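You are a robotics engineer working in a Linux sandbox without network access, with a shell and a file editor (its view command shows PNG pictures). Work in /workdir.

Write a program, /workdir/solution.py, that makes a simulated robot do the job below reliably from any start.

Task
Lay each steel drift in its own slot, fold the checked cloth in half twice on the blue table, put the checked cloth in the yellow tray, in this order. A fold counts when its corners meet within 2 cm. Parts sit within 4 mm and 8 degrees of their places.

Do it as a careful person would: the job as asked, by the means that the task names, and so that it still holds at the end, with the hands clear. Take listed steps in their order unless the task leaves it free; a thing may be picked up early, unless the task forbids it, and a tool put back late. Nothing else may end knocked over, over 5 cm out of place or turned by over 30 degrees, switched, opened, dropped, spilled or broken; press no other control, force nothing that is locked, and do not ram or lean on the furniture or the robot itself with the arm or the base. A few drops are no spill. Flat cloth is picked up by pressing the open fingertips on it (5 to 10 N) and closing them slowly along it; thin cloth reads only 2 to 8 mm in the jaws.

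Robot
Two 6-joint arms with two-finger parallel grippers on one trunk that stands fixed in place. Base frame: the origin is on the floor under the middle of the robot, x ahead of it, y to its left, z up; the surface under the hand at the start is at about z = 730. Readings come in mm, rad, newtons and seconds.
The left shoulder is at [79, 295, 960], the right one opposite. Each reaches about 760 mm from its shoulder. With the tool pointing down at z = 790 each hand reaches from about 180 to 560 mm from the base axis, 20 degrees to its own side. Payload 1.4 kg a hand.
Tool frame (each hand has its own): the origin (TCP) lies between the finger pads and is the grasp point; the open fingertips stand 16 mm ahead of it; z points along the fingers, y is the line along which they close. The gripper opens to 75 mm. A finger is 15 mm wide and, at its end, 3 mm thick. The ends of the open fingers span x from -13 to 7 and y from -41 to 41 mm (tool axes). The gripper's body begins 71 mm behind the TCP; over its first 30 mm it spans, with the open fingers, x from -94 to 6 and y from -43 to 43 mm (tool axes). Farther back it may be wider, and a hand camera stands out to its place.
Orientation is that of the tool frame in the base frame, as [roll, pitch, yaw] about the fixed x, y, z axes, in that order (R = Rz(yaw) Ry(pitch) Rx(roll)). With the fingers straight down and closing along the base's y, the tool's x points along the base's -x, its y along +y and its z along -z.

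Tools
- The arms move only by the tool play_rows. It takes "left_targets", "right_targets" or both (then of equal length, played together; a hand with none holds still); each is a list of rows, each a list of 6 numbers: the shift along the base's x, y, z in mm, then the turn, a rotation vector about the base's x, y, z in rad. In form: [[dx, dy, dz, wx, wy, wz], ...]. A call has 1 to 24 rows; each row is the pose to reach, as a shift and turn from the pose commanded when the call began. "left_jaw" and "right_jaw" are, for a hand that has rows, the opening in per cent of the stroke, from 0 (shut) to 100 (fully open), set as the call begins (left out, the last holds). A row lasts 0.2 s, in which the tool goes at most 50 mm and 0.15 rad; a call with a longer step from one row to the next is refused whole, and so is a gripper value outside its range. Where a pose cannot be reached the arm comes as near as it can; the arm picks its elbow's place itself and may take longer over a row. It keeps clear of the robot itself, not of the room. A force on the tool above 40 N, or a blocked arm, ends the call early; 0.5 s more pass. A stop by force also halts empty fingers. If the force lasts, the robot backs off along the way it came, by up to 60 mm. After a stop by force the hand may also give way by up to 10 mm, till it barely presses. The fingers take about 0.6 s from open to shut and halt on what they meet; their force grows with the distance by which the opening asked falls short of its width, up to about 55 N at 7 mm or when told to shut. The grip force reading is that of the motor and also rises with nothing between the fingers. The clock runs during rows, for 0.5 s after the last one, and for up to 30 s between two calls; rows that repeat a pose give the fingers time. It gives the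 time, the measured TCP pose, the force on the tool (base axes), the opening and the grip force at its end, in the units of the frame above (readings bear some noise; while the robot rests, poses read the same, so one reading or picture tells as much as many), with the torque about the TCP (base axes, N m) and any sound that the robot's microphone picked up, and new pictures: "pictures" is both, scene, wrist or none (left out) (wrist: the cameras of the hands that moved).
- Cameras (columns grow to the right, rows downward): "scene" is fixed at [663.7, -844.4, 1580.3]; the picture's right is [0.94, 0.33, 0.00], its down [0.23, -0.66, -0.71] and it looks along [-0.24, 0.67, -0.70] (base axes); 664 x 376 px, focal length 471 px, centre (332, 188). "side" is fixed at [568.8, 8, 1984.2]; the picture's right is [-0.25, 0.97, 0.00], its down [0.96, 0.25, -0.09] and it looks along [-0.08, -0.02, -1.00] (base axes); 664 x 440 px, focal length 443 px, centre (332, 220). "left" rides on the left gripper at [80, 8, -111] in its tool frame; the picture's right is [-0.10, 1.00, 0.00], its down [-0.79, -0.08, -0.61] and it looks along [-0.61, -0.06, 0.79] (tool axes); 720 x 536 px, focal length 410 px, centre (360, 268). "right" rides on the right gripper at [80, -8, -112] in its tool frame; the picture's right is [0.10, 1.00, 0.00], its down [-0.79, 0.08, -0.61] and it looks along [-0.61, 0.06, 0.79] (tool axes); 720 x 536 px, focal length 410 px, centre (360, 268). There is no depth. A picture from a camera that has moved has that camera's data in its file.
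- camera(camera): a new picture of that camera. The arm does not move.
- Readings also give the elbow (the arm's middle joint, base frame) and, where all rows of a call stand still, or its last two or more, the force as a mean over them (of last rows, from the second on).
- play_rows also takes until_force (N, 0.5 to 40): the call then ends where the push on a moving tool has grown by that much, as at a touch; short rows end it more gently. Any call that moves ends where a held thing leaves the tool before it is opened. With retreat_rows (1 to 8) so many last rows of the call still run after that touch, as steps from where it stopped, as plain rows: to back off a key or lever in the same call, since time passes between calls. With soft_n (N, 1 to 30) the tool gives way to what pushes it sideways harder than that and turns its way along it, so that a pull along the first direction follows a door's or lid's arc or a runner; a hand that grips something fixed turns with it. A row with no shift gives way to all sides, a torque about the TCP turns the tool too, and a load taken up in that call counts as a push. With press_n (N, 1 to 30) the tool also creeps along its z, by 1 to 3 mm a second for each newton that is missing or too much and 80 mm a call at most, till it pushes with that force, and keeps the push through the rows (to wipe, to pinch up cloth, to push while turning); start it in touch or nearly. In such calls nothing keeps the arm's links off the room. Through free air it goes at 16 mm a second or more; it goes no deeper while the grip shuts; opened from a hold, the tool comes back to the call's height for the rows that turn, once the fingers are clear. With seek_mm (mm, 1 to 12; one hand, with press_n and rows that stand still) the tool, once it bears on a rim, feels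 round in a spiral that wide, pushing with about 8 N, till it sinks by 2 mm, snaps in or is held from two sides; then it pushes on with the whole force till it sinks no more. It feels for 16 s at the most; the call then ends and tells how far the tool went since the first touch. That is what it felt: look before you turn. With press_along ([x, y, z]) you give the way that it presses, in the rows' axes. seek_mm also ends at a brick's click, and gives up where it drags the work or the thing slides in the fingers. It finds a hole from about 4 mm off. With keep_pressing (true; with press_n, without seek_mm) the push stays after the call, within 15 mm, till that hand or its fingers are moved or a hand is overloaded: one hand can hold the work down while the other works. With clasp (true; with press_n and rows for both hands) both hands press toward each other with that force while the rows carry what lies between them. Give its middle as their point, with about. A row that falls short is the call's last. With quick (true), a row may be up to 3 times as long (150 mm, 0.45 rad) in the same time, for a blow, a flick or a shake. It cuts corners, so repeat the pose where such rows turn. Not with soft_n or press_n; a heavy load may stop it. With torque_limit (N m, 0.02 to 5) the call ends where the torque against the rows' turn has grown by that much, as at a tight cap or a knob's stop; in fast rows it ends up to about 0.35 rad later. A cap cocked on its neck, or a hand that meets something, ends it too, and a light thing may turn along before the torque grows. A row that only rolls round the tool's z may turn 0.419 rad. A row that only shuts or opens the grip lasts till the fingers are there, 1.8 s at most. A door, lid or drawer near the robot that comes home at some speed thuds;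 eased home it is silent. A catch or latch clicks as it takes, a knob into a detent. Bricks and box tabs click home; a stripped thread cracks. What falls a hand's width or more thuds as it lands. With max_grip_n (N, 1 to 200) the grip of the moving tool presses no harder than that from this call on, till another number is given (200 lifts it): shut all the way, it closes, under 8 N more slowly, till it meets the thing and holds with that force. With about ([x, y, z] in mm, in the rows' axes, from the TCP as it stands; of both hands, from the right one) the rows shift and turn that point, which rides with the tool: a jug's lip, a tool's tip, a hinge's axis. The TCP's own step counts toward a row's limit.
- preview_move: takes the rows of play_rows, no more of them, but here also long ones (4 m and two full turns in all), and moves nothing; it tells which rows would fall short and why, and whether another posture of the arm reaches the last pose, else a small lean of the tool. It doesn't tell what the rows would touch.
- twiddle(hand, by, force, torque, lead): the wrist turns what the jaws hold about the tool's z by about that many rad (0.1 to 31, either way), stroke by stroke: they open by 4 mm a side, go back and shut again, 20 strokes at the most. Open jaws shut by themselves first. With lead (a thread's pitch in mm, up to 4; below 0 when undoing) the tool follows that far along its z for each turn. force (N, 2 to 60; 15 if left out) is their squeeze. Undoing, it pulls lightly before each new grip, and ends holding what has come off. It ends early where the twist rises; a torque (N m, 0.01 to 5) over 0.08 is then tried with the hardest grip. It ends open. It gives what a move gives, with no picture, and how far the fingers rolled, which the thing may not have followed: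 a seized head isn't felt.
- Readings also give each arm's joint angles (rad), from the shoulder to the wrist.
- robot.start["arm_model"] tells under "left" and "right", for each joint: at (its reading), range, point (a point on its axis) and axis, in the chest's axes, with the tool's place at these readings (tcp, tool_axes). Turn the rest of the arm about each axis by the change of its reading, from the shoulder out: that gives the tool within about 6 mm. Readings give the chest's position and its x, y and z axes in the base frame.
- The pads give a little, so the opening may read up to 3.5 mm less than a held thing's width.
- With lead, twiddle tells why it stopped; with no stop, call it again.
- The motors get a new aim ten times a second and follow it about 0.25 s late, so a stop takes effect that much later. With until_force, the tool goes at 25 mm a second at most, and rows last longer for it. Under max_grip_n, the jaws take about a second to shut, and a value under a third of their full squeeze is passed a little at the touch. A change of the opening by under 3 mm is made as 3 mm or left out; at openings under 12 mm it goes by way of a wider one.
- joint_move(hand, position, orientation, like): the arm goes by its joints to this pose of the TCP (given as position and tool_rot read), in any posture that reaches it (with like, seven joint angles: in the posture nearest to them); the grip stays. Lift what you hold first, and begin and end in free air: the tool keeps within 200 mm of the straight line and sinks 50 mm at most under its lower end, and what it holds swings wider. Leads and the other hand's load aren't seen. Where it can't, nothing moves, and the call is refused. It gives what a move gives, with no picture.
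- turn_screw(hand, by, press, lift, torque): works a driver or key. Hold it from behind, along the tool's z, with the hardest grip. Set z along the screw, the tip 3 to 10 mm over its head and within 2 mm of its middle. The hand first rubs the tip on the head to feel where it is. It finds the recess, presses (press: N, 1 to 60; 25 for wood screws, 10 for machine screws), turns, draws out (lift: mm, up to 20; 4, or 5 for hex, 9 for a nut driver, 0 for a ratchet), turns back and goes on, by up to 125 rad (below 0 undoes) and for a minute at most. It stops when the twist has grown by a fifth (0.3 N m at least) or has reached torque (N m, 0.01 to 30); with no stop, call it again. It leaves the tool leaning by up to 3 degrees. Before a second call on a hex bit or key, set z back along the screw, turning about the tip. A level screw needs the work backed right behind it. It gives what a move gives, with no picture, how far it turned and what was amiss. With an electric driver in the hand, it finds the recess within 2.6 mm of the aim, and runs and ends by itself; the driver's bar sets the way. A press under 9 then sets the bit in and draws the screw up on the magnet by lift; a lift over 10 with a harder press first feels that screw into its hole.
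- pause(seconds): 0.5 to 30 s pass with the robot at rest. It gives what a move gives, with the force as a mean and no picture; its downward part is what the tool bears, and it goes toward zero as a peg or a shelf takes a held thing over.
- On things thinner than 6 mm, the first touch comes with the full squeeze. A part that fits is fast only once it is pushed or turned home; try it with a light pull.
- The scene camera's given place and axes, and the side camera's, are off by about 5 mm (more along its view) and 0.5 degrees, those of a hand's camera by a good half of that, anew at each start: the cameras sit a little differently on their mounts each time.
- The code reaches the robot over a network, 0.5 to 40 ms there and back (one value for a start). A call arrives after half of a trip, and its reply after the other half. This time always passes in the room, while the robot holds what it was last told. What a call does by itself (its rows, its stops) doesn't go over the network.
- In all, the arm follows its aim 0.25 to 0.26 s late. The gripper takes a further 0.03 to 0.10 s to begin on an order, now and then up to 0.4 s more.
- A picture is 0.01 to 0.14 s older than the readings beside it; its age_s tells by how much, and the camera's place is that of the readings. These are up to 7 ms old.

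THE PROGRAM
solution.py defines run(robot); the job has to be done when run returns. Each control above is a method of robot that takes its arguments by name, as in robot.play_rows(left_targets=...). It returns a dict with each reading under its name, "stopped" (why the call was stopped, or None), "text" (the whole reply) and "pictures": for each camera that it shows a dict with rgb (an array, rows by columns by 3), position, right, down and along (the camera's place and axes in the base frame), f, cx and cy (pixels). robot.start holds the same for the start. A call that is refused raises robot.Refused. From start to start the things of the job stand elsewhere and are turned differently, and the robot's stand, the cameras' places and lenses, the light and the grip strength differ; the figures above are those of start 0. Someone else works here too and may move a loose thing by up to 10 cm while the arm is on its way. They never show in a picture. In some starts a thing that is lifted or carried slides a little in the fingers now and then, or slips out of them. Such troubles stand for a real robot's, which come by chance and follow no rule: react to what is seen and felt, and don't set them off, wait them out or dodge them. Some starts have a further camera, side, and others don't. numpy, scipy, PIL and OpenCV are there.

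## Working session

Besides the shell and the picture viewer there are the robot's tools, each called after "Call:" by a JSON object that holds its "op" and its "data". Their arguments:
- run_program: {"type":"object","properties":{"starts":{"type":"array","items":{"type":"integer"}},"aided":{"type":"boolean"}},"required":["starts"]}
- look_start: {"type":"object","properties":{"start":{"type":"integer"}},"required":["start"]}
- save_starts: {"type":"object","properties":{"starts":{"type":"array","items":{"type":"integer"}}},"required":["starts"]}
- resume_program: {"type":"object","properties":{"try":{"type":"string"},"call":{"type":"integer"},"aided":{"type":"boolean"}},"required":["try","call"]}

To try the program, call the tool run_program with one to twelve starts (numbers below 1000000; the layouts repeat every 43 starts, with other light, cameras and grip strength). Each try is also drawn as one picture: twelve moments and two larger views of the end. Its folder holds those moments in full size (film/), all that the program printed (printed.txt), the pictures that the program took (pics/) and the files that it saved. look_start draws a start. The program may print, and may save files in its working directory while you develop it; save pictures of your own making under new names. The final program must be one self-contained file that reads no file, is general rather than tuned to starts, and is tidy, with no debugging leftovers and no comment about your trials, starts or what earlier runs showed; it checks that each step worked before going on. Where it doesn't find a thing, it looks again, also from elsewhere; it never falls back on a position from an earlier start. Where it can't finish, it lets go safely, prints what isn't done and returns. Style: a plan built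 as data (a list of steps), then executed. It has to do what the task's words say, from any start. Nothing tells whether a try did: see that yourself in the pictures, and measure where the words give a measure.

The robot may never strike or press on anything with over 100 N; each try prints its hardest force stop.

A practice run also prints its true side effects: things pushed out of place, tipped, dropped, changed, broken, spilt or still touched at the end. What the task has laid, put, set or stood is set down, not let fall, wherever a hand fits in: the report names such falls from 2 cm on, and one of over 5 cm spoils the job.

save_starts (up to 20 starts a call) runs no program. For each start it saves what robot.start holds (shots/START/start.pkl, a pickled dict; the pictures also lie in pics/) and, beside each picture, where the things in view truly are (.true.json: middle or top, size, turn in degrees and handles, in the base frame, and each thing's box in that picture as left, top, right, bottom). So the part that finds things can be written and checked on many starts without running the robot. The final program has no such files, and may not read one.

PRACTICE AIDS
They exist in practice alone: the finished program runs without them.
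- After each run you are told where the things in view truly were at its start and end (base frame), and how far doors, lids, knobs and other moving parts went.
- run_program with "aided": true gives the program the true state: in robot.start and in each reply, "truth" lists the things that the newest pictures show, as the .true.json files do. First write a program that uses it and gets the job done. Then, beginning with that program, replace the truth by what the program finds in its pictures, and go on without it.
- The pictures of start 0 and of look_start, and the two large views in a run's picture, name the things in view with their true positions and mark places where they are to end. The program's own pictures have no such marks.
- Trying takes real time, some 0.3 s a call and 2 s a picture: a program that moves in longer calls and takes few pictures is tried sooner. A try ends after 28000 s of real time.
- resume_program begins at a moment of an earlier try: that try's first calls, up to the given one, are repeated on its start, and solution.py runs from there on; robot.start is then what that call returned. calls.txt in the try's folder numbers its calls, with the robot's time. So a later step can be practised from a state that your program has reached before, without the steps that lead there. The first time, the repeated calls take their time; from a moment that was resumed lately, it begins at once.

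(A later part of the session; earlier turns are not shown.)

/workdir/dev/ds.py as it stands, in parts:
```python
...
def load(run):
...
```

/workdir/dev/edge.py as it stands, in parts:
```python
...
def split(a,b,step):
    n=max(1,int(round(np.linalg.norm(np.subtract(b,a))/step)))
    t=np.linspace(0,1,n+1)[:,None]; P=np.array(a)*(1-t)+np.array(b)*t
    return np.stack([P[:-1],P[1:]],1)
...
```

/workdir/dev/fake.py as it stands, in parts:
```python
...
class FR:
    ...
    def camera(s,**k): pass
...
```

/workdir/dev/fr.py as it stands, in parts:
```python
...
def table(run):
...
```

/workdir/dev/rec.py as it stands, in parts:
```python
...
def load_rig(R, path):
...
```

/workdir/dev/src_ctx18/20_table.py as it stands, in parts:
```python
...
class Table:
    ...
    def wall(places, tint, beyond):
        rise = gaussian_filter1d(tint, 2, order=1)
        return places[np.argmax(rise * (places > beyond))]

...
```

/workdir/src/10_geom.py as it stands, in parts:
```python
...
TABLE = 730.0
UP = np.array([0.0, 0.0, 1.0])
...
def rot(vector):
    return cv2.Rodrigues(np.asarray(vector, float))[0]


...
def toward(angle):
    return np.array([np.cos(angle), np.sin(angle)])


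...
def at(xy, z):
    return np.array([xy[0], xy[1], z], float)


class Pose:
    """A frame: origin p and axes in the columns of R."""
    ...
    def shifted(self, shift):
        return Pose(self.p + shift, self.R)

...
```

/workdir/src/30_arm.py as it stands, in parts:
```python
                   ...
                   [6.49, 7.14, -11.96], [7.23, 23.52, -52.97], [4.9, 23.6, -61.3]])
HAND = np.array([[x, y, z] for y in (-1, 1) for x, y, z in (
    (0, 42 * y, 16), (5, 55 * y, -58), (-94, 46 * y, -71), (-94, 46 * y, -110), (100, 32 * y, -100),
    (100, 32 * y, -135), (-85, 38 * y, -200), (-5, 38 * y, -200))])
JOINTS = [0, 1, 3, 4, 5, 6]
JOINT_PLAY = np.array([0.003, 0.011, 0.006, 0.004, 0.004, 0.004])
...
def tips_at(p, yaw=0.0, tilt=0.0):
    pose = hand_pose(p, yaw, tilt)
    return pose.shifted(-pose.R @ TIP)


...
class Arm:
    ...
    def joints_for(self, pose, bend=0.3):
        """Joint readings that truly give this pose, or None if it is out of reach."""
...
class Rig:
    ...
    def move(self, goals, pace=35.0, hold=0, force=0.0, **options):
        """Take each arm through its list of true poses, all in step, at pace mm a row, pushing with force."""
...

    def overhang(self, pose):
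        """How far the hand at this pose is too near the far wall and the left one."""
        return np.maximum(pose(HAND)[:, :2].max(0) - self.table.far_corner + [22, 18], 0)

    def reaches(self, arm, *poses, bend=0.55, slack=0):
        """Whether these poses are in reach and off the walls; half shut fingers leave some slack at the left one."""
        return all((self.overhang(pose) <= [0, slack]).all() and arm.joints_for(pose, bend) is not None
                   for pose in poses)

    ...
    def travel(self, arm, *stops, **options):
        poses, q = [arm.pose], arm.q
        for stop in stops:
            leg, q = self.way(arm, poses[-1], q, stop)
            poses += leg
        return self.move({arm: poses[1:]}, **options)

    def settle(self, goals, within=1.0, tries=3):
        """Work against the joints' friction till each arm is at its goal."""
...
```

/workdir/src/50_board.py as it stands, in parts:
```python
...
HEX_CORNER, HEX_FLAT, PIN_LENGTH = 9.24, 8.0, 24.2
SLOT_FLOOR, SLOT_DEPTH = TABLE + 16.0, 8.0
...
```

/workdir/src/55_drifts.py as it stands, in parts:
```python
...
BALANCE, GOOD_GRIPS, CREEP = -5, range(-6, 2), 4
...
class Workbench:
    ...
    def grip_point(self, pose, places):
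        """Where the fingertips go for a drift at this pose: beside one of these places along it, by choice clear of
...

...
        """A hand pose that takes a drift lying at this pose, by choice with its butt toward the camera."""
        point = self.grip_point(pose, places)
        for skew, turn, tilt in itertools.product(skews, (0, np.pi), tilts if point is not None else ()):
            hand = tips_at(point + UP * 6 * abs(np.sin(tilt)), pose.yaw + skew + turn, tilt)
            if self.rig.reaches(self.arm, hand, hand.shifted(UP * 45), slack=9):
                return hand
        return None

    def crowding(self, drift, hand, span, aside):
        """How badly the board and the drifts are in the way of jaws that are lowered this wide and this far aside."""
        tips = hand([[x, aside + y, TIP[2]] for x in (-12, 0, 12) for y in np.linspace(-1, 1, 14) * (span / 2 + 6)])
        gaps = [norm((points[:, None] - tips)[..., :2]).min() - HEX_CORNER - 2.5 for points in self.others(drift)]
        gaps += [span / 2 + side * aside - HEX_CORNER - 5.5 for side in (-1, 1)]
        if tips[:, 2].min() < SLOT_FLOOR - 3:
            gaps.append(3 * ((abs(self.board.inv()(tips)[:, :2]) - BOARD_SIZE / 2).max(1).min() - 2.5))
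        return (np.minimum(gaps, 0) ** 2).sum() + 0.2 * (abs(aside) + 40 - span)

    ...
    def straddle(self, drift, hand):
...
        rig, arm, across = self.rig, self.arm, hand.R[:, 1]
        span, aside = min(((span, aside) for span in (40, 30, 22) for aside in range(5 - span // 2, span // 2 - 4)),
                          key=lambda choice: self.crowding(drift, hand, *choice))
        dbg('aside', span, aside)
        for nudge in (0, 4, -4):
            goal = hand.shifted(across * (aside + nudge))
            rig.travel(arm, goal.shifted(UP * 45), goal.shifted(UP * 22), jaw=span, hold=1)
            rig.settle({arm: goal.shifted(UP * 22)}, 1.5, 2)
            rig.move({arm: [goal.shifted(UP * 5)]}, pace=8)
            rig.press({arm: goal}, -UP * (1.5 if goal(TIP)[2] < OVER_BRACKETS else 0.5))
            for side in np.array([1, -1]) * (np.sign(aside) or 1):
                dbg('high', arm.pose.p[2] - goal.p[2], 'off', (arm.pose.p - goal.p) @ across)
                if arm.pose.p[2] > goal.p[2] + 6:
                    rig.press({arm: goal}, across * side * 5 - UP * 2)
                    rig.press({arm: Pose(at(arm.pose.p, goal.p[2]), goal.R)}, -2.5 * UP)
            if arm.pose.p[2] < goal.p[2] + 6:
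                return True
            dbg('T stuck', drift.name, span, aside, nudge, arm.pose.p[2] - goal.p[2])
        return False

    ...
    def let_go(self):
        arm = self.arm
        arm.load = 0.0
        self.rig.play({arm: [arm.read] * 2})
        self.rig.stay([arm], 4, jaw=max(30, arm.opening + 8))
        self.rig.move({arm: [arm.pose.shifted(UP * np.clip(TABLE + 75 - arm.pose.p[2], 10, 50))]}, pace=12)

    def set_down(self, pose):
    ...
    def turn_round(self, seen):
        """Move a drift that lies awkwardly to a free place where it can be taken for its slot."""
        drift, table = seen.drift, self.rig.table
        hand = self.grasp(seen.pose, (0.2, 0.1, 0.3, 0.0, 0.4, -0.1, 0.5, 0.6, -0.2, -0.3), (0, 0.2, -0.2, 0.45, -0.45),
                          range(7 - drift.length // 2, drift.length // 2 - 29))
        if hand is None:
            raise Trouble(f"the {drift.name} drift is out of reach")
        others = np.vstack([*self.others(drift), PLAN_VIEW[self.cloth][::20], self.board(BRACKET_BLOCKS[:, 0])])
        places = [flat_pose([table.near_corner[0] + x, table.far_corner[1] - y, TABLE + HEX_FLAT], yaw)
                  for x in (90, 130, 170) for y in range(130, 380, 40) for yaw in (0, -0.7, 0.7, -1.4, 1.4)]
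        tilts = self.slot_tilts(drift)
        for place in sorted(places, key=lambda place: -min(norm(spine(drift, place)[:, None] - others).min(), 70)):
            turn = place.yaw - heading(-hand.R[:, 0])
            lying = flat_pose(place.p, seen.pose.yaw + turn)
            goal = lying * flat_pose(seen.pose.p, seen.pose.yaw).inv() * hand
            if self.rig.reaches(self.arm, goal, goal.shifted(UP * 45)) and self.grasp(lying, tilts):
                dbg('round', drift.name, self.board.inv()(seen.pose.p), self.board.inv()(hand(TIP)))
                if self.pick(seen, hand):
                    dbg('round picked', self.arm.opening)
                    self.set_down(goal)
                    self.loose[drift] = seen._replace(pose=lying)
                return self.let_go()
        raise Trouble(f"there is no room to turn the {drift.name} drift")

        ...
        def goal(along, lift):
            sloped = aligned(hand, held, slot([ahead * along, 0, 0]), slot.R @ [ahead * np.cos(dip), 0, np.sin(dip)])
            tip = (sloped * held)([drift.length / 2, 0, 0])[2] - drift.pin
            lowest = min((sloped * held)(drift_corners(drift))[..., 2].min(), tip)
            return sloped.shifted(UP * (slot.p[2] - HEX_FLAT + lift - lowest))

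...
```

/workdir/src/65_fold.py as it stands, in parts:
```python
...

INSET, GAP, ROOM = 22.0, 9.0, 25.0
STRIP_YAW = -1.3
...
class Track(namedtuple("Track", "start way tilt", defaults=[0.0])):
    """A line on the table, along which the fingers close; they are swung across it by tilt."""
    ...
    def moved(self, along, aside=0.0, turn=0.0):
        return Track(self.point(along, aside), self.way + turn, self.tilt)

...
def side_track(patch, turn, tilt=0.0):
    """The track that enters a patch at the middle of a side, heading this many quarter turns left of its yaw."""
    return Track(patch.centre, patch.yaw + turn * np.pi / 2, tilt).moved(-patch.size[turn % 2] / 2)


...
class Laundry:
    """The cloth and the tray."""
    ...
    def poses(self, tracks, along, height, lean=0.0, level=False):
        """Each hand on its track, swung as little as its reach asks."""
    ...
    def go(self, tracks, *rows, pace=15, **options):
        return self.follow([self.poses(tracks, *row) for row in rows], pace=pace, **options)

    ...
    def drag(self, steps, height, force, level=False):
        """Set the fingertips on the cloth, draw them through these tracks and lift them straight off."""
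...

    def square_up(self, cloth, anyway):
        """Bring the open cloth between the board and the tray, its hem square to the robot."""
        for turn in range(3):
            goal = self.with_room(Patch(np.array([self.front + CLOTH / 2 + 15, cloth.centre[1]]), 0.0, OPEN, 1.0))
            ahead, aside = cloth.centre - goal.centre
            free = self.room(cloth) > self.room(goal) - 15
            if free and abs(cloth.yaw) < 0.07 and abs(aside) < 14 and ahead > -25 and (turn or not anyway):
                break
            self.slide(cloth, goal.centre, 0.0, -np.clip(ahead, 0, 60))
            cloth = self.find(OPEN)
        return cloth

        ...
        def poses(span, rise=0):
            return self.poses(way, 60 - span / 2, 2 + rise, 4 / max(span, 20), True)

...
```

View /workdir/dev/m1.png

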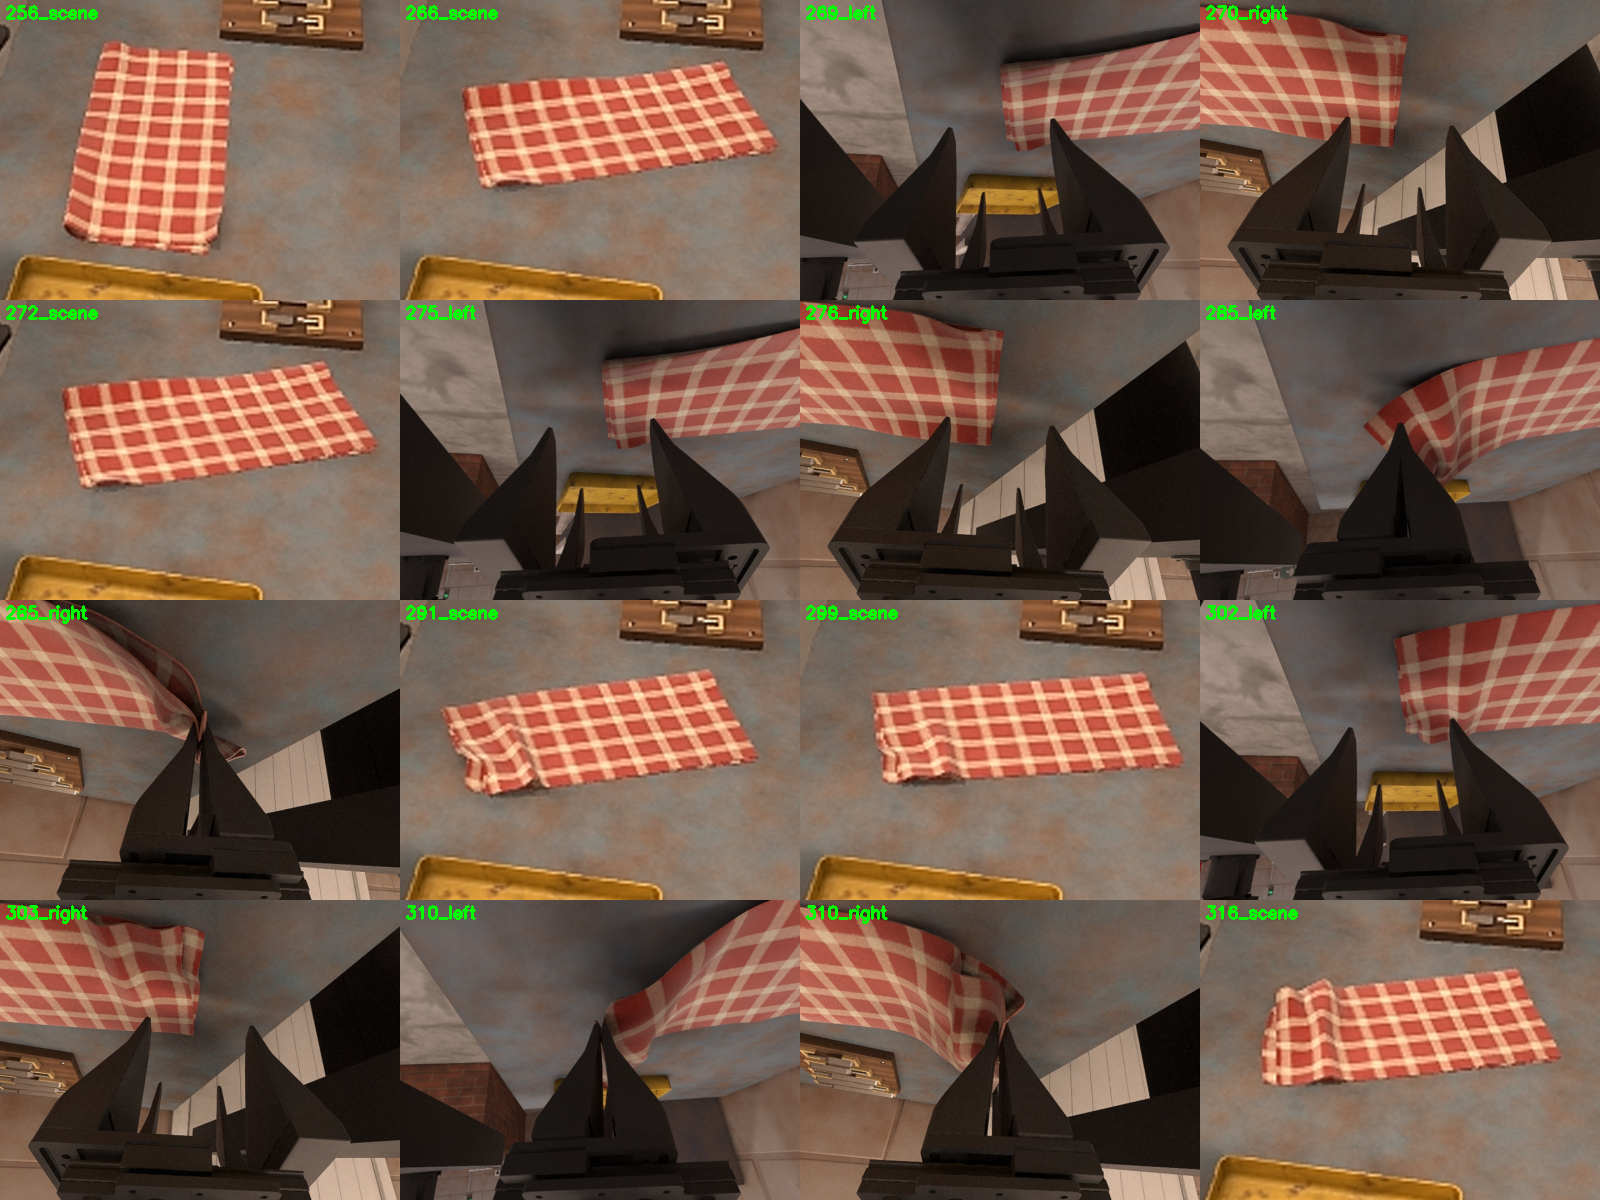

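```bash
cd /workdir && python3 - <<'E'
def sub(f,a,b):
    s=open(f).read()
    assert s.count(a)==1,(f,a,s.count(a))
    open(f,'w').write(s.replace(a,b))
a='src/30_arm.py'
sub(a,'''HAND = np.array([[x, y, z] for y in (-1, 1) for x, y, z in (
    (0, 42 * y, 16), (5, 55 * y, -58), (-94, 46 * y, -71), (-94, 46 * y, -110), (100, 32 * y, -100),
    (100, 32 * y, -135), (-85, 38 * y, -200), (-5, 38 * y, -200))])
''','''GRIPPER = np.array([[x, side * y, z] for side in (-1, 1) for x, y, z in (
    (-94, 46, -71), (-94, 46, -110), (100, 32, -100), (100, 32, -135), (-85, 38, -200), (-5, 38, -200))])
OPEN_HAND = np.vstack([GRIPPER, [[x, side * y, z] for side in (-1, 1) for x, y, z in ((0, 42, 16), (5, 55, -58))]])
''')
sub(a,'''    def overhang(self, pose):
        """How far the hand at this pose is too near the far wall and the left one."""
        return np.maximum(pose(HAND)[:, :2].max(0)''','''    def overhang(self, pose, outline=OPEN_HAND):
        """How far the hand at this pose is too near the far wall and the left one."""
        return np.maximum(pose(outline)[:, :2].max(0)''')
sub(a,'bend=0.55, slack=0):','bend=0.55, slack=0, outline=OPEN_HAND):')
sub(a,'''        return all((self.overhang(pose) <= [0, slack]).all() and arm.joints_for(pose, bend) is not None
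''','''        return all((self.overhang(pose, outline) <= [0, slack]).all() and arm.joints_for(pose, bend) is not None
''')
d='src/55_drifts.py'
sub(d,'''    def grasp(self, pose, tilts, skews=(0.0,), places=GOOD_GRIPS):
        """A hand pose that takes a drift lying at this pose, by choice with its butt toward the camera."""
        point = self.grip_point(pose, places)
        for skew, turn, tilt in itertools.product(skews, (0, np.pi), tilts if point is not None else ()):
            hand = tips_at(point + UP * 6 * abs(np.sin(tilt)), pose.yaw + skew + turn, tilt)
            if self.rig.reaches(self.arm, hand, hand.shifted(UP * 45), slack=9):
                return hand
        return None
''','''    def grasp(self, pose, tilts, skews=(0.0,), leans=(0.0,), places=GOOD_GRIPS):
        """A hand pose that takes a drift lying at this pose, by choice with its butt toward the camera.
        Leaning sideways lets the fingers get at one that lies along a wall."""
        point = self.grip_point(pose, places)
        for lean, skew, turn, tilt in itertools.product(leans, skews, (0, np.pi), tilts if point is not None else ()):
            leaning = Pose(point + UP * 9 * abs(lean), rot(at(toward(pose.yaw), 0) * lean))
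            hand = leaning * tips_at(UP * 6 * abs(np.sin(tilt)), pose.yaw + skew + turn, tilt)
            if self.rig.reaches(self.arm, hand, hand.shifted(UP * 45), slack=9, outline=GRIPPER if lean else OPEN_HAND):
                return hand
        return None
''')
sub(d,'''        """How badly the board and the drifts are in the way of jaws that are lowered this wide and this far aside."""''','''        """How badly wall, board and drifts are in the way of jaws that are lowered this wide and this far aside."""''')
sub(d,'''        if tips[:, 2].min() < SLOT_FLOOR - 3:
''','''        gaps.append(3 * (self.rig.table.far_corner[1] - tips[:, 1].max() - 2.5))
        if tips[:, 2].min() < SLOT_FLOOR - 3:
''')
sub(d,"+ 0.2 * (abs(aside) + 40 - span)","+ 0.2 * (abs(aside) + 40 - span) + 1.5 * abs(hand.R[2, 1]) * span")
sub(d,"rig, arm, across = self.rig, self.arm, hand.R[:, 1]\n        span","rig, arm, across = self.rig, self.arm, hand.R[:, 1] * [1, 1, 0]\n        span")
sub(d,'''        dbg('aside', span, aside)
''','''        dbg('aside', span, aside)
        down = hand.p[2] + 6 + abs(hand.R[2, 1]) * (span / 2 - HEX_FLAT)
''')
sub(d,"if arm.pose.p[2] > goal.p[2] + 6:","if arm.pose.p[2] > down:")
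sub(d,"if arm.pose.p[2] < goal.p[2] + 6:","if arm.pose.p[2] < down:")
sub(d,'''        self.rig.move({arm: [arm.pose.shifted(UP * np.clip(TABLE + 75 - arm.pose.p[2], 10, 50))]}, pace=12)
''','''        away = at(-self.rig.overhang(arm.pose), np.clip(TABLE + 75 - arm.pose.p[2], 10, 50))
        self.rig.move({arm: [arm.pose.shifted(away)]}, pace=12)
''')
sub(d,'''(0, 0.2, -0.2, 0.45, -0.45),
                          range(7''','''(0, 0.2, -0.2, 0.45, -0.45),
                          (0, 0.25, -0.25, 0.5, -0.5), range(7''')
f='src/65_fold.py'
sub(f,'''    def square_up(self, cloth, anyway):''','''    def smooth(self, cloth, hem):
        """Draw the near hem toward the robot under the shut fingertips, which pulls out the ridges behind it."""
        near, half = side_track(cloth, 0, hem.tilt), cloth.size[1] / 2 - INSET
        pull = np.clip(near.start[0] + 15 - NEAREST, 10, 36)
        steps = [{arm: near.moved(15 - by, arm.side * half) for arm in self.rig.arms} for by in np.linspace(0, pull, 4)]
        for arm, pose in self.poses(steps[0], 0, 70, 0, True).items():
            self.rig.travel(arm, pose, jaw=0, max_grip_n=10)
        self.go(steps[0], (0, 25, 0, True))
        self.rig.settle(self.poses(steps[0], 0, 18, 0, True), 2, 2)
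        self.drag(steps, 2, 3, True)

    def square_up(self, cloth, anyway):''')
sub(f,'INSET, GAP, ROOM = 22.0, 9.0, 25.0','INSET, GAP, ROOM, NEAREST = 22.0, 9.0, 25.0, 275.0')
E
grep -rn '\bHAND\b' src; grep -n -A42 'def fold(self' src/65_fold.py; cat > dev/t112.py <<'E'
exec(open('dev/ld.py').read())
def dbg(*a): pass
np.set_printoptions(suppress=True,precision=1)
rigs={}
for d in sorted(glob.glob('runs/135_*')):
    rig=load_rig(None,d+'/step12.pkl'); s=pickle.load(open(d+'/log.pkl','rb'))[0][2]
    l=[l for l in open(d+'/dbg.txt') if ' board [' in l][-1]; v=np.array(re.findall(r'[-\d.]+', l.split('board')[1]), float)
    print(d, 'wall est - board-based', rig.table.far_corner-(v[:2]+[255,245]), end=' ')
    C=Laundry(rig,None); out=[]
    for half,tilt in ((57,0.47),(136,0)):
        for x in range(330,200,-5):
            try:
                for y in (-40,20,60):
                    for h in (2,20,90): C.poses({a:Track(np.array([x,y+a.side*half]),0.27*(tilt>0),tilt) for a in rig.arms},0,h,0,True)
            except Trouble: break
        out.append(x+5)
    print('min x',out)
E
python3 dev/t112.py
```

```text
333:    def fold(self, cloth, width, hem, attempt):
334-        """Lay the near corners on the far ones. False if they were not taken, and the cloth is as it was."""
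335-        near = side_track(cloth, 0, hem.tilt)
336-        held = self.take_corners(near, width, hem, 5 * attempt)
337-        if held:
338-            self.lay_hem(self.carry_over(near, width, hem, held), hem)
339-        return bool(held)
340-
341-    def check(self, size):
342-        """The cloth, which must now have about this size."""
343-        cloth = self.find(size)
344-        if abs(np.sort(cloth.size) - np.sort(size)).max() > 50:
345-            raise Trouble("the cloth does not lie folded in half")
346-        return cloth
347-
348-    def first_fold(self):
349-        for attempt in range(5):
350-            if self.fold(self.square_up(self.find(OPEN), anyway=attempt % 2), CLOTH, SINGLE_HEM, attempt):
351-                truth('fold1', self.rig)
352-                self.cloth = self.check(STRIP)
353-                return
354-        raise Trouble("the cloth's hem cannot be taken up")
355-
356-    def second_fold(self):
357-        for attempt, hem in enumerate([DOUBLE_HEM] * 3 + [DOUBLE_HEM._replace(full=3.0)] * 3):
358-            strip = self.turn_strip(self.cloth)
359-            if self.fold(strip, strip.size[1], hem, attempt):
360-                truth('fold2', self.rig)
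361-                self.cloth = self.check(PACKET)
362-                return
363-            self.cloth = self.find(STRIP[::-1])
364-        raise Trouble("the folded cloth's end cannot be taken up")
365-
366-    # ---- putting away
367-
368-    def turn_packet(self):
369-        """Slide the folded cloth round till its last fold faces the tray."""
370-        self.find_tray()
371-        goal = [np.clip(self.tray.centre[0], self.front + 90, 440), self.tray.centre[1] + TRAY / 2 + 135 + CLOTH / 4]
372-        self.twist(self.cloth, np.array(goal), np.pi / 2 - self.cloth.yaw)
373-        truth('fold2', self.rig)
374-        self.cloth = self.check(PACKET)
375-
runs/135_start319 wall est - board-based [8.7 9.4] min x [245, 240]
runs/135_start321 wall est - board-based [8.2 8.5] min x [240, 240]
runs/135_start322 wall est - board-based [10.5 11. ] min x [245, 240]
runs/135_start323 wall est - board-based [9.2 9.6] min x [235, 235]
runs/135_start325 wall est - board-based [8.5 8.2] min x [235, 235]
runs/135_start326 wall est - board-based [9.6 9.8] min x [235, 245]
runs/135_start327 wall est - board-based [7.9 6.9] min x [245, 240]
runs/135_start328 wall est - board-based [12.2 13.1] min x [240, 240]
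runs/135_start344 wall est - board-based [6.8 7.8] min x [235, 235]
runs/135_start357 wall est - board-based [6.  7.7] min x [230, 235]
runs/135_start358 wall est - board-based [13.3 11.8] min x [235, 235]
runs/135_start360 wall est - board-based [2.7 6.5] min x [240, 240]
```

```bash
cd /workdir && ls src && wc -l src/* && cat src/55_drifts.py
```

```text
10_geom.py
20_table.py
30_arm.py
40_survey.py
50_board.py
55_drifts.py
60_cloth.py
65_fold.py
90_plan.py
  227 src/10_geom.py
  124 src/20_table.py
  373 src/30_arm.py
   38 src/40_survey.py
  180 src/50_board.py
  393 src/55_drifts.py
  113 src/60_cloth.py
  468 src/65_fold.py
   45 src/90_plan.py
 1961 total


# ---------------------------------------------------------------- handling the drifts

NEAR_FOCUS, MID_FOCUS, FAR_FOCUS = np.array([[-24.0, 0, 94], [-40, 0, 150], [-45, 0, 220]])
CARRY, OVER_BRACKETS = TABLE + 42, SLOT_FLOOR + SLOT_DEPTH + 1.5
BALANCE, GOOD_GRIPS, CREEP = -5, range(-6, 2), 4


def dip_of(drift):
    """The slope at which a drift goes into its slot."""
    return 0.01 + 15 / drift.length


def spine(drift, pose, count=7):
    return pose(np.linspace(-0.5, 0.5, count)[:, None] * [drift.length, 0, 0])


def aligned(hand, held, centre, axis):
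    """The hand pose nearest to this one that puts the held drift's middle at centre, along the line axis."""
    now = (hand * held).R[:, 0]
    turn = np.cross(now, axis * np.sign(now @ axis))
    R = rot(unit(turn) * np.arcsin(norm(turn))) @ hand.R
    return Pose(centre - R @ held.p, R)


def without_checks(view):
    """The picture's red alone, in which the cloth looks plain."""
    view = copy.copy(view)
    view.log = view.log[..., [0, 0, 0]]
    return view


class Workbench:
    """The board and the drifts, worked by the left hand."""

    def __init__(self, rig):
        self.rig, self.arm = rig, rig.left
        self.loose, self.last_seen, self.laid, self.offered, self.missed = {}, {}, [], set(), []
        self.board = self.cloth = self.taken_afresh = None

    def find_board(self):
        for focus in (MID_FOCUS, FAR_FOCUS, NEAR_FOCUS):
            self.rig.park(*self.rig.arms)
            scene = self.rig.scene()
            self.cloth = cv2.dilate(cloth_mask(self.rig.table, scene).astype(np.uint8), disk(5)) > 0
            board = spot_board(self.rig.table, scene)[1]
            view = self.rig.look_at(self.arm, board.p, focus)
            if view:
                camera, _, contrast = fit_board(view, board, [6, 6, 0.5, 0.001, 0.001, 0.03])
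                if contrast > 0.55:
                    board = view.pose * camera.inv() * board
                    self.board = flat_pose(at(board.p, SLOT_FLOOR), board.yaw)
                    return
        raise Trouble("the board with the slots is not to be seen")

    def slot(self, drift):
        return self.board * flat_pose([0, drift.slot, HEX_FLAT], 0)

    def without_laid(self, view):
        view = copy.copy(view)
        view.hidden = view.hidden.copy()
        for drift in self.laid:
            cover(view, drift, self.slot(drift), view.hidden)
        return view

    def without_board(self, view, solids):
        view = self.without_laid(view)
        for solid in view.project(self.board(solids)):
            fill(view.hidden, solid)
        view.hidden = cv2.dilate(view.hidden, disk(1))
        return view

    def steel(self, view, seen):
        """Whether this is grey steel, rather than an empty slot that feigns a drift's outline."""
        board = self.board([[x, y, 0] for x in (-60, -10, 0, 10, 60) for y in range(-108, 109, 4)])
        body = seen.pose([[x, 0, 3] for x in np.linspace(5, seen.drift.length - 30, 25) - seen.drift.length / 2])
        wood, metal = (sample(warmth(view.log), view.project(points))[view.shows(points)] for points in (board, body))
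        return len(wood) < 30 or len(metal) < 5 or np.percentile(wood, 70) - np.median(metal) > 0.22

    def recognise(self, view, bar, length, expected=False):
        """The drift at this bar, or None. On the bare table, a faint outline will do for one that is expected."""
        on_board = bar.p[2] > SLOT_FLOOR
        on_cloth = not on_board and sample(np.float32(self.cloth), cell_of(bar.p[None, :2]))[0] > 0
        seen = identify(self.without_laid(without_checks(view) if on_cloth else view), bar, length,
                        [drift for drift in DRIFTS if drift not in self.laid],
                        0.25 if expected and not on_board and not on_cloth else 0.55)
        return seen if seen and (not on_board or self.steel(view, seen)) else None

    def slot_in(self, view, drift, pose, spread):
        """The slot of a drift that is at this pose, where the picture shows it; None if it does not."""
        hidden = cv2.dilate(cover(view, drift, pose, self.without_laid(view).hidden), disk(2))
        camera, _, contrast = fit_board(view, self.board, np.repeat([2.5, 0.008], 3) * spread, hidden)
        return view.pose * camera.inv() * self.slot(drift) if contrast > 0.55 else None

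    def survey(self, effort):
        """Look over the left part of the table for loose drifts; with more effort from elsewhere and farther round."""
        rig, table = self.rig, self.rig.table
        corner = np.array([table.near_corner[0], table.far_corner[1]])
        spots = [corner + spot for spot in ((200, -170), (60, -160), (60, -320), (200, -330))]
        spots += [self.board.p[:2] + [0, y] for y in (-70, 70)] * (effort > 0)
        spots += [corner + (x, -480) for x in (220, 80)] * (effort > 1)
        yaws = np.roll([0.0, -0.6, 0.6], -effort)
        views = [rig.look_at(self.arm, at(spot, TABLE), MID_FOCUS if effort % 2 else FAR_FOCUS, yaws) for spot in spots]
        views = [self.without_laid(view) for view in views if view]
        top = table.holds(PLAN_VIEW, -25) & (PLAN_VIEW[..., :2] < table.far_corner - 18).all(2)
        on_board = (abs(self.board.inv()(PLAN_VIEW)[..., :2]) < BOARD_SIZE / 2 + 25).all(2)
        box = [[[x, y, z] for x in (-87, 87) for y in (-117, 117) for z in (-16, 1)]]
        self.loose = {}
        on_cloth = cv2.dilate(np.uint8(self.cloth), disk(12)) > 0
        bare = [self.without_board(view, box) for view in views]
        zones = [(bare, top & ~self.cloth, TABLE), ([without_checks(view) for view in bare], on_cloth, TABLE + 1),
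                 ([self.without_board(view, BRACKET_BLOCKS) for view in views], on_board, SLOT_FLOOR + 4)]
        for pictures, allowed, z in zones:
            for bar, length in spot_bars(pictures, allowed, z + HEX_FLAT, self.missing()):
                if not self.missing():
                    return
                around = bar([[x, y, 0] for x in np.linspace(-length / 2 - 12, length / 2 + 12, 5) for y in (-9, 9)])
                view = max(views, key=lambda view: view.shows(around).sum() - norm(view.pose.p - bar.p) / 100)
                self.note(self.recognise(view, bar, length))

    def missing(self):
        """The drifts that are neither laid nor seen beyond doubt."""
        return [drift for drift in DRIFTS
                if drift not in self.laid and (drift not in self.loose or self.loose[drift].evidence < drift.length)]

    def note(self, seen):
        """Keep the best sighting of each drift; a faint one counts less where nothing was found before."""
        if seen:
            misses = sum(norm(seen.pose.p - place) < 15 for place in self.missed) * (seen.contrast < 0.65)
            evidence = seen.evidence * 0.7 ** misses
            if evidence > getattr(self.loose.get(seen.drift), "evidence", 0):
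                self.loose[seen.drift], self.last_seen[seen.drift] = seen._replace(evidence=evidence), seen.pose

    def others(self, drift):
        """Points along each of the other drifts."""
        return [spine(other, self.slot(other) if other in self.laid else pose, 25)
                for other, pose in self.last_seen.items() if other is not drift]

    def find(self, drift):
        """The drift as a close look shows it just now."""
        for effort in [-1] + [(len(self.missed) // 2 + k) % 4 for k in range(4)]:
            if effort >= 0:
                self.survey(effort)
                dbg('survey', effort, [(d.name, round(s.evidence / d.length, 1)) for d, s in self.loose.items()])
            if drift in self.loose:
                pose = self.loose.pop(drift).pose
                yaws = sorted(wrap(pose.yaw + np.array([0, np.pi])), key=abs)
                turns = np.roll([0, -0.4, 0.4, 1.2, -1.2], -max(effort, 0))
                view = self.rig.look_at(self.arm, pose.p, NEAR_FOCUS, [yaw + turn for turn in turns for yaw in yaws])
                seen = view and self.recognise(view, flat_pose(pose.p, pose.yaw), drift.length, effort >= 0)
                dbg('hover', drift.name, seen and (seen.drift.name, round(seen.contrast, 2), round(seen.evidence / seen.drift.length, 1)))
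                if seen and seen.drift is drift:
                    self.last_seen[drift] = seen.pose
                    return seen
                self.note(seen)
                if not seen:
                    self.missed.append(pose.p)
        raise Trouble(f"the {drift.name} drift is not to be found")

    def slot_tilts(self, drift):
        """Tilts at which the hand may take this drift so as to reach its slot."""
        slot = self.slot(drift)
        return [tilt - dip_of(drift) for tilt in np.arange(0.35, 0.82, 0.05) if self.rig.reaches(
            self.arm, tips_at(slot.p + [6, 0, 20], wrap(slot.yaw, np.pi), tilt), bend=0.75)][:4]

    def grip_point(self, pose, places):
        """Where the fingertips go for a drift at this pose: beside one of these places along it, by choice clear of
        the brackets and where they balance it. None if the brackets bar a good grip, where one is asked for."""
        if pose.p[2] < SLOT_FLOOR:
            point = pose([BALANCE, 0, 0])
            return at(point, max(point[2] - HEX_FLAT, TABLE))
        walls = pose.inv()(self.board(BRACKET_EDGES.reshape(-1, 3)))[:, :2]
        walls = np.r_[walls[abs(walls[:, 1]) < 22, 0], np.inf]
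        along = min(places, key=lambda along: (np.clip(16 - abs(walls - along).min(), 0, 3), abs(along - BALANCE)))
        point = pose([along, 0, 0])
        if abs(walls - along).min() > 13:
            return at(point + [CREEP, 0, 0], SLOT_FLOOR)
        if point[2] > OVER_BRACKETS + 3:
            return at(point, OVER_BRACKETS)
        return None if places is GOOD_GRIPS else at(point, SLOT_FLOOR + SLOT_DEPTH)

    def grasp(self, pose, tilts, skews=(0.0,), leans=(0.0,), places=GOOD_GRIPS):
        """A hand pose that takes a drift lying at this pose, by choice with its butt toward the camera.
        Leaning sideways lets the fingers get at one that lies along a wall."""
        point = self.grip_point(pose, places)
        for lean, skew, turn, tilt in itertools.product(leans, skews, (0, np.pi), tilts if point is not None else ()):
            leaning = Pose(point + UP * 9 * abs(lean), rot(at(toward(pose.yaw), 0) * lean))
            hand = leaning * tips_at(UP * 6 * abs(np.sin(tilt)), pose.yaw + skew + turn, tilt)
            if self.rig.reaches(self.arm, hand, hand.shifted(UP * 45), slack=9, outline=GRIPPER if lean else OPEN_HAND):
                return hand
        return None

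    def crowding(self, drift, hand, span, aside):
        """How badly wall, board and drifts are in the way of jaws that are lowered this wide and this far aside."""
        tips = hand([[x, aside + y, TIP[2]] for x in (-12, 0, 12) for y in np.linspace(-1, 1, 14) * (span / 2 + 6)])
        gaps = [norm((points[:, None] - tips)[..., :2]).min() - HEX_CORNER - 2.5 for points in self.others(drift)]
        gaps += [span / 2 + side * aside - HEX_CORNER - 5.5 for side in (-1, 1)]
        gaps.append(3 * (self.rig.table.far_corner[1] - tips[:, 1].max() - 2.5))
        if tips[:, 2].min() < SLOT_FLOOR - 3:
            gaps.append(3 * ((abs(self.board.inv()(tips)[:, :2]) - BOARD_SIZE / 2).max(1).min() - 2.5))
        return (np.minimum(gaps, 0) ** 2).sum() + 0.2 * (abs(aside) + 40 - span) + 1.5 * abs(hand.R[2, 1]) * span

    def holds(self):
        return 9 < self.arm.opening < 24

    def straddle(self, drift, hand):
        """Lower the open fingers beside a drift, working them past what they land on. False if they stick."""
        rig, arm, across = self.rig, self.arm, hand.R[:, 1] * [1, 1, 0]
        span, aside = min(((span, aside) for span in (40, 30, 22) for aside in range(5 - span // 2, span // 2 - 4)),
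                          key=lambda choice: self.crowding(drift, hand, *choice))
        dbg('aside', span, aside)
        down = hand.p[2] + 6 + abs(hand.R[2, 1]) * (span / 2 - HEX_FLAT)
        for nudge in (0, 4, -4):
            goal = hand.shifted(across * (aside + nudge))
            rig.travel(arm, goal.shifted(UP * 45), goal.shifted(UP * 22), jaw=span, hold=1)
            rig.settle({arm: goal.shifted(UP * 22)}, 1.5, 2)
            rig.move({arm: [goal.shifted(UP * 5)]}, pace=8)
            rig.press({arm: goal}, -UP * (1.5 if goal(TIP)[2] < OVER_BRACKETS else 0.5))
            for side in np.array([1, -1]) * (np.sign(aside) or 1):
                dbg('high', arm.pose.p[2] - goal.p[2], 'off', (arm.pose.p - goal.p) @ across)
                if arm.pose.p[2] > down:
                    rig.press({arm: goal}, across * side * 5 - UP * 2)
                    rig.press({arm: Pose(at(arm.pose.p, goal.p[2]), goal.R)}, -2.5 * UP)
            if arm.pose.p[2] < down:
                return True
            dbg('T stuck', drift.name, span, aside, nudge, arm.pose.p[2] - goal.p[2])
        return False

    def pick(self, seen, hand):
        """Take the drift and lift it. Returns its pose in the hand, or None."""
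        rig, arm = self.rig, self.arm
        if not self.straddle(seen.drift, hand):
            return None
        rig.stay([arm], 5, jaw=0, max_grip_n=200)
        if not self.holds():
            return None
        held = arm.pose.inv() * seen.pose
        held = aligned(held, flat_pose([0, 0, 0], 0), held.p * [1, 0, 1], unit(held.R[:, 0] * [1, 0, 1]))
        arm.load = 0.018 * (seen.drift.length - 26)
        hand = Pose(at(arm.pose.p, hand.p[2]), hand.R)
        rig.move({arm: [hand.shifted(UP * max(CARRY + HEX_FLAT - seen.pose.p[2], 22))]}, pace=15)
        return held if self.holds() else None

    def let_go(self):
        arm = self.arm
        arm.load = 0.0
        self.rig.play({arm: [arm.read] * 2})
        self.rig.stay([arm], 4, jaw=max(30, arm.opening + 8))
        away = at(-self.rig.overhang(arm.pose), np.clip(TABLE + 75 - arm.pose.p[2], 10, 50))
        self.rig.move({arm: [arm.pose.shifted(away)]}, pace=12)

    def set_down(self, pose):
        """Carry what is held to where the hand has this pose, and stand it on the table."""
        self.rig.travel(self.arm, pose.shifted(UP * (CARRY - TABLE)), pace=25)
        if self.holds():
            self.rig.move({self.arm: [pose.shifted(UP * 5)]}, pace=8)
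            self.rig.press({self.arm: pose}, -1.5 * UP)

    def turn_round(self, seen):
        """Move a drift that lies awkwardly to a free place where it can be taken for its slot."""
        drift, table = seen.drift, self.rig.table
        hand = self.grasp(seen.pose, (0.2, 0.1, 0.3, 0.0, 0.4, -0.1, 0.5, 0.6, -0.2, -0.3), (0, 0.2, -0.2, 0.45, -0.45),
                          (0, 0.25, -0.25, 0.5, -0.5), range(7 - drift.length // 2, drift.length // 2 - 29))
        if hand is None:
            raise Trouble(f"the {drift.name} drift is out of reach")
        others = np.vstack([*self.others(drift), PLAN_VIEW[self.cloth][::20], self.board(BRACKET_BLOCKS[:, 0])])
        places = [flat_pose([table.near_corner[0] + x, table.far_corner[1] - y, TABLE + HEX_FLAT], yaw)
                  for x in (90, 130, 170) for y in range(130, 380, 40) for yaw in (0, -0.7, 0.7, -1.4, 1.4)]
        tilts = self.slot_tilts(drift)
        for place in sorted(places, key=lambda place: -min(norm(spine(drift, place)[:, None] - others).min(), 70)):
            turn = place.yaw - heading(-hand.R[:, 0])
            lying = flat_pose(place.p, seen.pose.yaw + turn)
            goal = lying * flat_pose(seen.pose.p, seen.pose.yaw).inv() * hand
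            if self.rig.reaches(self.arm, goal, goal.shifted(UP * 45)) and self.grasp(lying, tilts):
                dbg('round', drift.name, self.board.inv()(seen.pose.p), self.board.inv()(hand(TIP)))
                if self.pick(seen, hand):
                    dbg('round picked', self.arm.opening)
                    self.set_down(goal)
                    self.loose[drift] = seen._replace(pose=lying)
                return self.let_go()
        raise Trouble(f"there is no room to turn the {drift.name} drift")

    def in_hand(self, view, drift, held, spread):
        """The held drift in this picture: about where it was taken, unless it plainly fits better along its line."""
        taken = self.arm.pose * held

        def fit(along):
            return max((fit_drift(view, drift, taken * Pose([along, 0, 0], rot([roll, 0, 0])),
                                  [3, 0.5, 1.5, 0.1, 0.04, 0.01], spread) for roll in (0, np.pi / 6)),
                       key=lambda seen: seen.evidence)

        fits = [fit(0)]
        if fits[0].contrast < 0.5 and drift is not self.taken_afresh:
            fits += map(fit, np.arange(-drift.length / 2, drift.length / 2, 7))
            dbg('wide', fits[0].contrast, [(int(taken.inv()(o.pose.p)[0]), round(float(o.contrast), 2)) for o in sorted(fits, key=lambda o: -o.contrast)[:4]])
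        return max(fits, key=lambda seen: seen.contrast - 0.15 * (norm(seen.pose.p - taken.p) > 10))

    def insert(self, drift, held):
        """Carry the held drift to its slot, dip its near end in and draw it to the slot's end."""
        rig, arm, slot = self.rig, self.arm, self.slot(drift)
        hand = flat_pose([0, 0, 0], wrap(slot.yaw, np.pi) - heading(-arm.pose.R[:, 0])) * arm.pose
        ahead, dip = np.sign(slot.R[0, 0]), dip_of(drift)

        def goal(along, lift):
            sloped = aligned(hand, held, slot([ahead * along, 0, 0]), slot.R @ [ahead * np.cos(dip), 0, np.sin(dip)])
            tip = (sloped * held)([drift.length / 2, 0, 0])[2] - drift.pin
            lowest = min((sloped * held)(drift_corners(drift))[..., 2].min(), tip)
            return sloped.shifted(UP * (slot.p[2] - HEX_FLAT + lift - lowest))

        above = goal(6, CARRY - SLOT_FLOOR - 3)
        if not rig.reaches(arm, above, goal(5, 0), bend=0.4):
            return False
        rig.travel(arm, above, pace=25, hold=2)
        for spread in (1, 2, 3):
            if not self.holds():
                return False
            view = rig.snap(arm)
            seen = self.in_hand(view, drift, held, spread)
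            found = self.slot_in(view, drift, seen.pose, spread)
            dbg('ins', drift.name, seen.contrast, bool(found), (arm.pose * held).step_to(seen.pose) * DEG)
            if seen.contrast > 0.42 and norm(seen.pose.p - (arm.pose * held).p) > 10:
                self.taken_afresh = drift
                return False
            slot = found or slot
            if found and seen.contrast > 0.42:
                held = arm.pose.inv() * seen.pose
                break
        self.taken_afresh = None
        if not rig.reaches(arm, goal(5, 10), goal(5, 0), bend=0.35):
            return False
        rig.move({arm: [goal(5, 10), goal(5, 0)]}, pace=5, hold=1)
        self.offered.add(drift)
        for along, pull, weight in ((4, 0, 2), (-1.4, 4, 1.5), (-1.4, 5.5, 0.5), (-1.4, 8, 1)):
            if self.holds():
                rig.press({arm: goal(along, 0)}, slot.R @ [-ahead * pull, 0, -weight], rows=3)
        return True

    def seated(self, drift):
        """Whether the drift lies flat in its slot: plainly so in a look along it, or else in one from the side."""
        if drift in self.laid:
            self.laid.remove(drift)
        best = None
        for yaws, least, lead in (((0, -0.4, 0.4), 0.62, 0.025), ((1.1, -1.1, 0.8, -0.8, 0.5, -0.5, 0), 0.5, 0.05)):
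            view = self.rig.look_at(self.arm, self.slot(drift).p, NEAR_FOCUS, yaws)
            slot = view and self.slot_in(view, drift, self.slot(drift), 1.5)
            if not slot:
                continue
            fits = [fit_drift(view, drift, slot * flat_pose([0, 0, 0], turn) * pose,
                              [3.5 if pose.p.any() else 1.5, 1, 0.02, 0.002, 0.0002, 0.015], above=slot.p[2] - 1)
                    for pose in resting_poses(drift) for turn in (0, np.pi)]
            flat, likeliest = (max(some, key=lambda seen: seen.contrast) for some in (fits[:2], fits))
            dbg('seated', drift.name, flat.contrast, likeliest.contrast, slot.inv()(flat.pose.p), heading(-self.arm.pose.R[:, 0]))
            if not best and not self.steel(view, likeliest):
                return False
            best = best or likeliest
            if flat.contrast > max(least, likeliest.contrast - lead) and norm(flat.pose.p - slot.p) < 3.2:
                self.laid.append(drift)
                return True
        if best and best.contrast > 0.5:
            self.loose[drift] = best
        return False

    def attempt(self, drift, insist):
        """One try at getting a drift into its slot. False if it lies awkwardly and may be left for later."""
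        seen = self.find(drift)
        hand = self.grasp(seen.pose, self.slot_tilts(drift))
        if hand is None:
            (self.turn_round if insist else self.note)(seen)
            return insist
        held = self.pick(seen, hand)
        dbg('picked', bool(held), self.arm.opening)
        if not held:
            self.missed.append(seen.pose.p)
        elif not self.insert(drift, held) and self.holds():
            self.set_down(hand)
        self.let_go()
        return True

    def lay(self, drift, insist):
        trouble, self.missed = Trouble(f"the {drift.name} drift will not go into its slot"), []
        for tries_left in range(8 if insist else 2, -1, -1):
            if drift in self.offered and self.seated(drift):
                return
            try:
                if not tries_left or not self.attempt(drift, insist):
                    break
            except Trouble as error:
                trouble = error
                dbg('T trouble', error, [(f.name, f.lineno) for f in traceback.extract_tb(error.__traceback__)][1:])
                self.rig.put_down(self.arm)
        if insist:
            raise trouble
```

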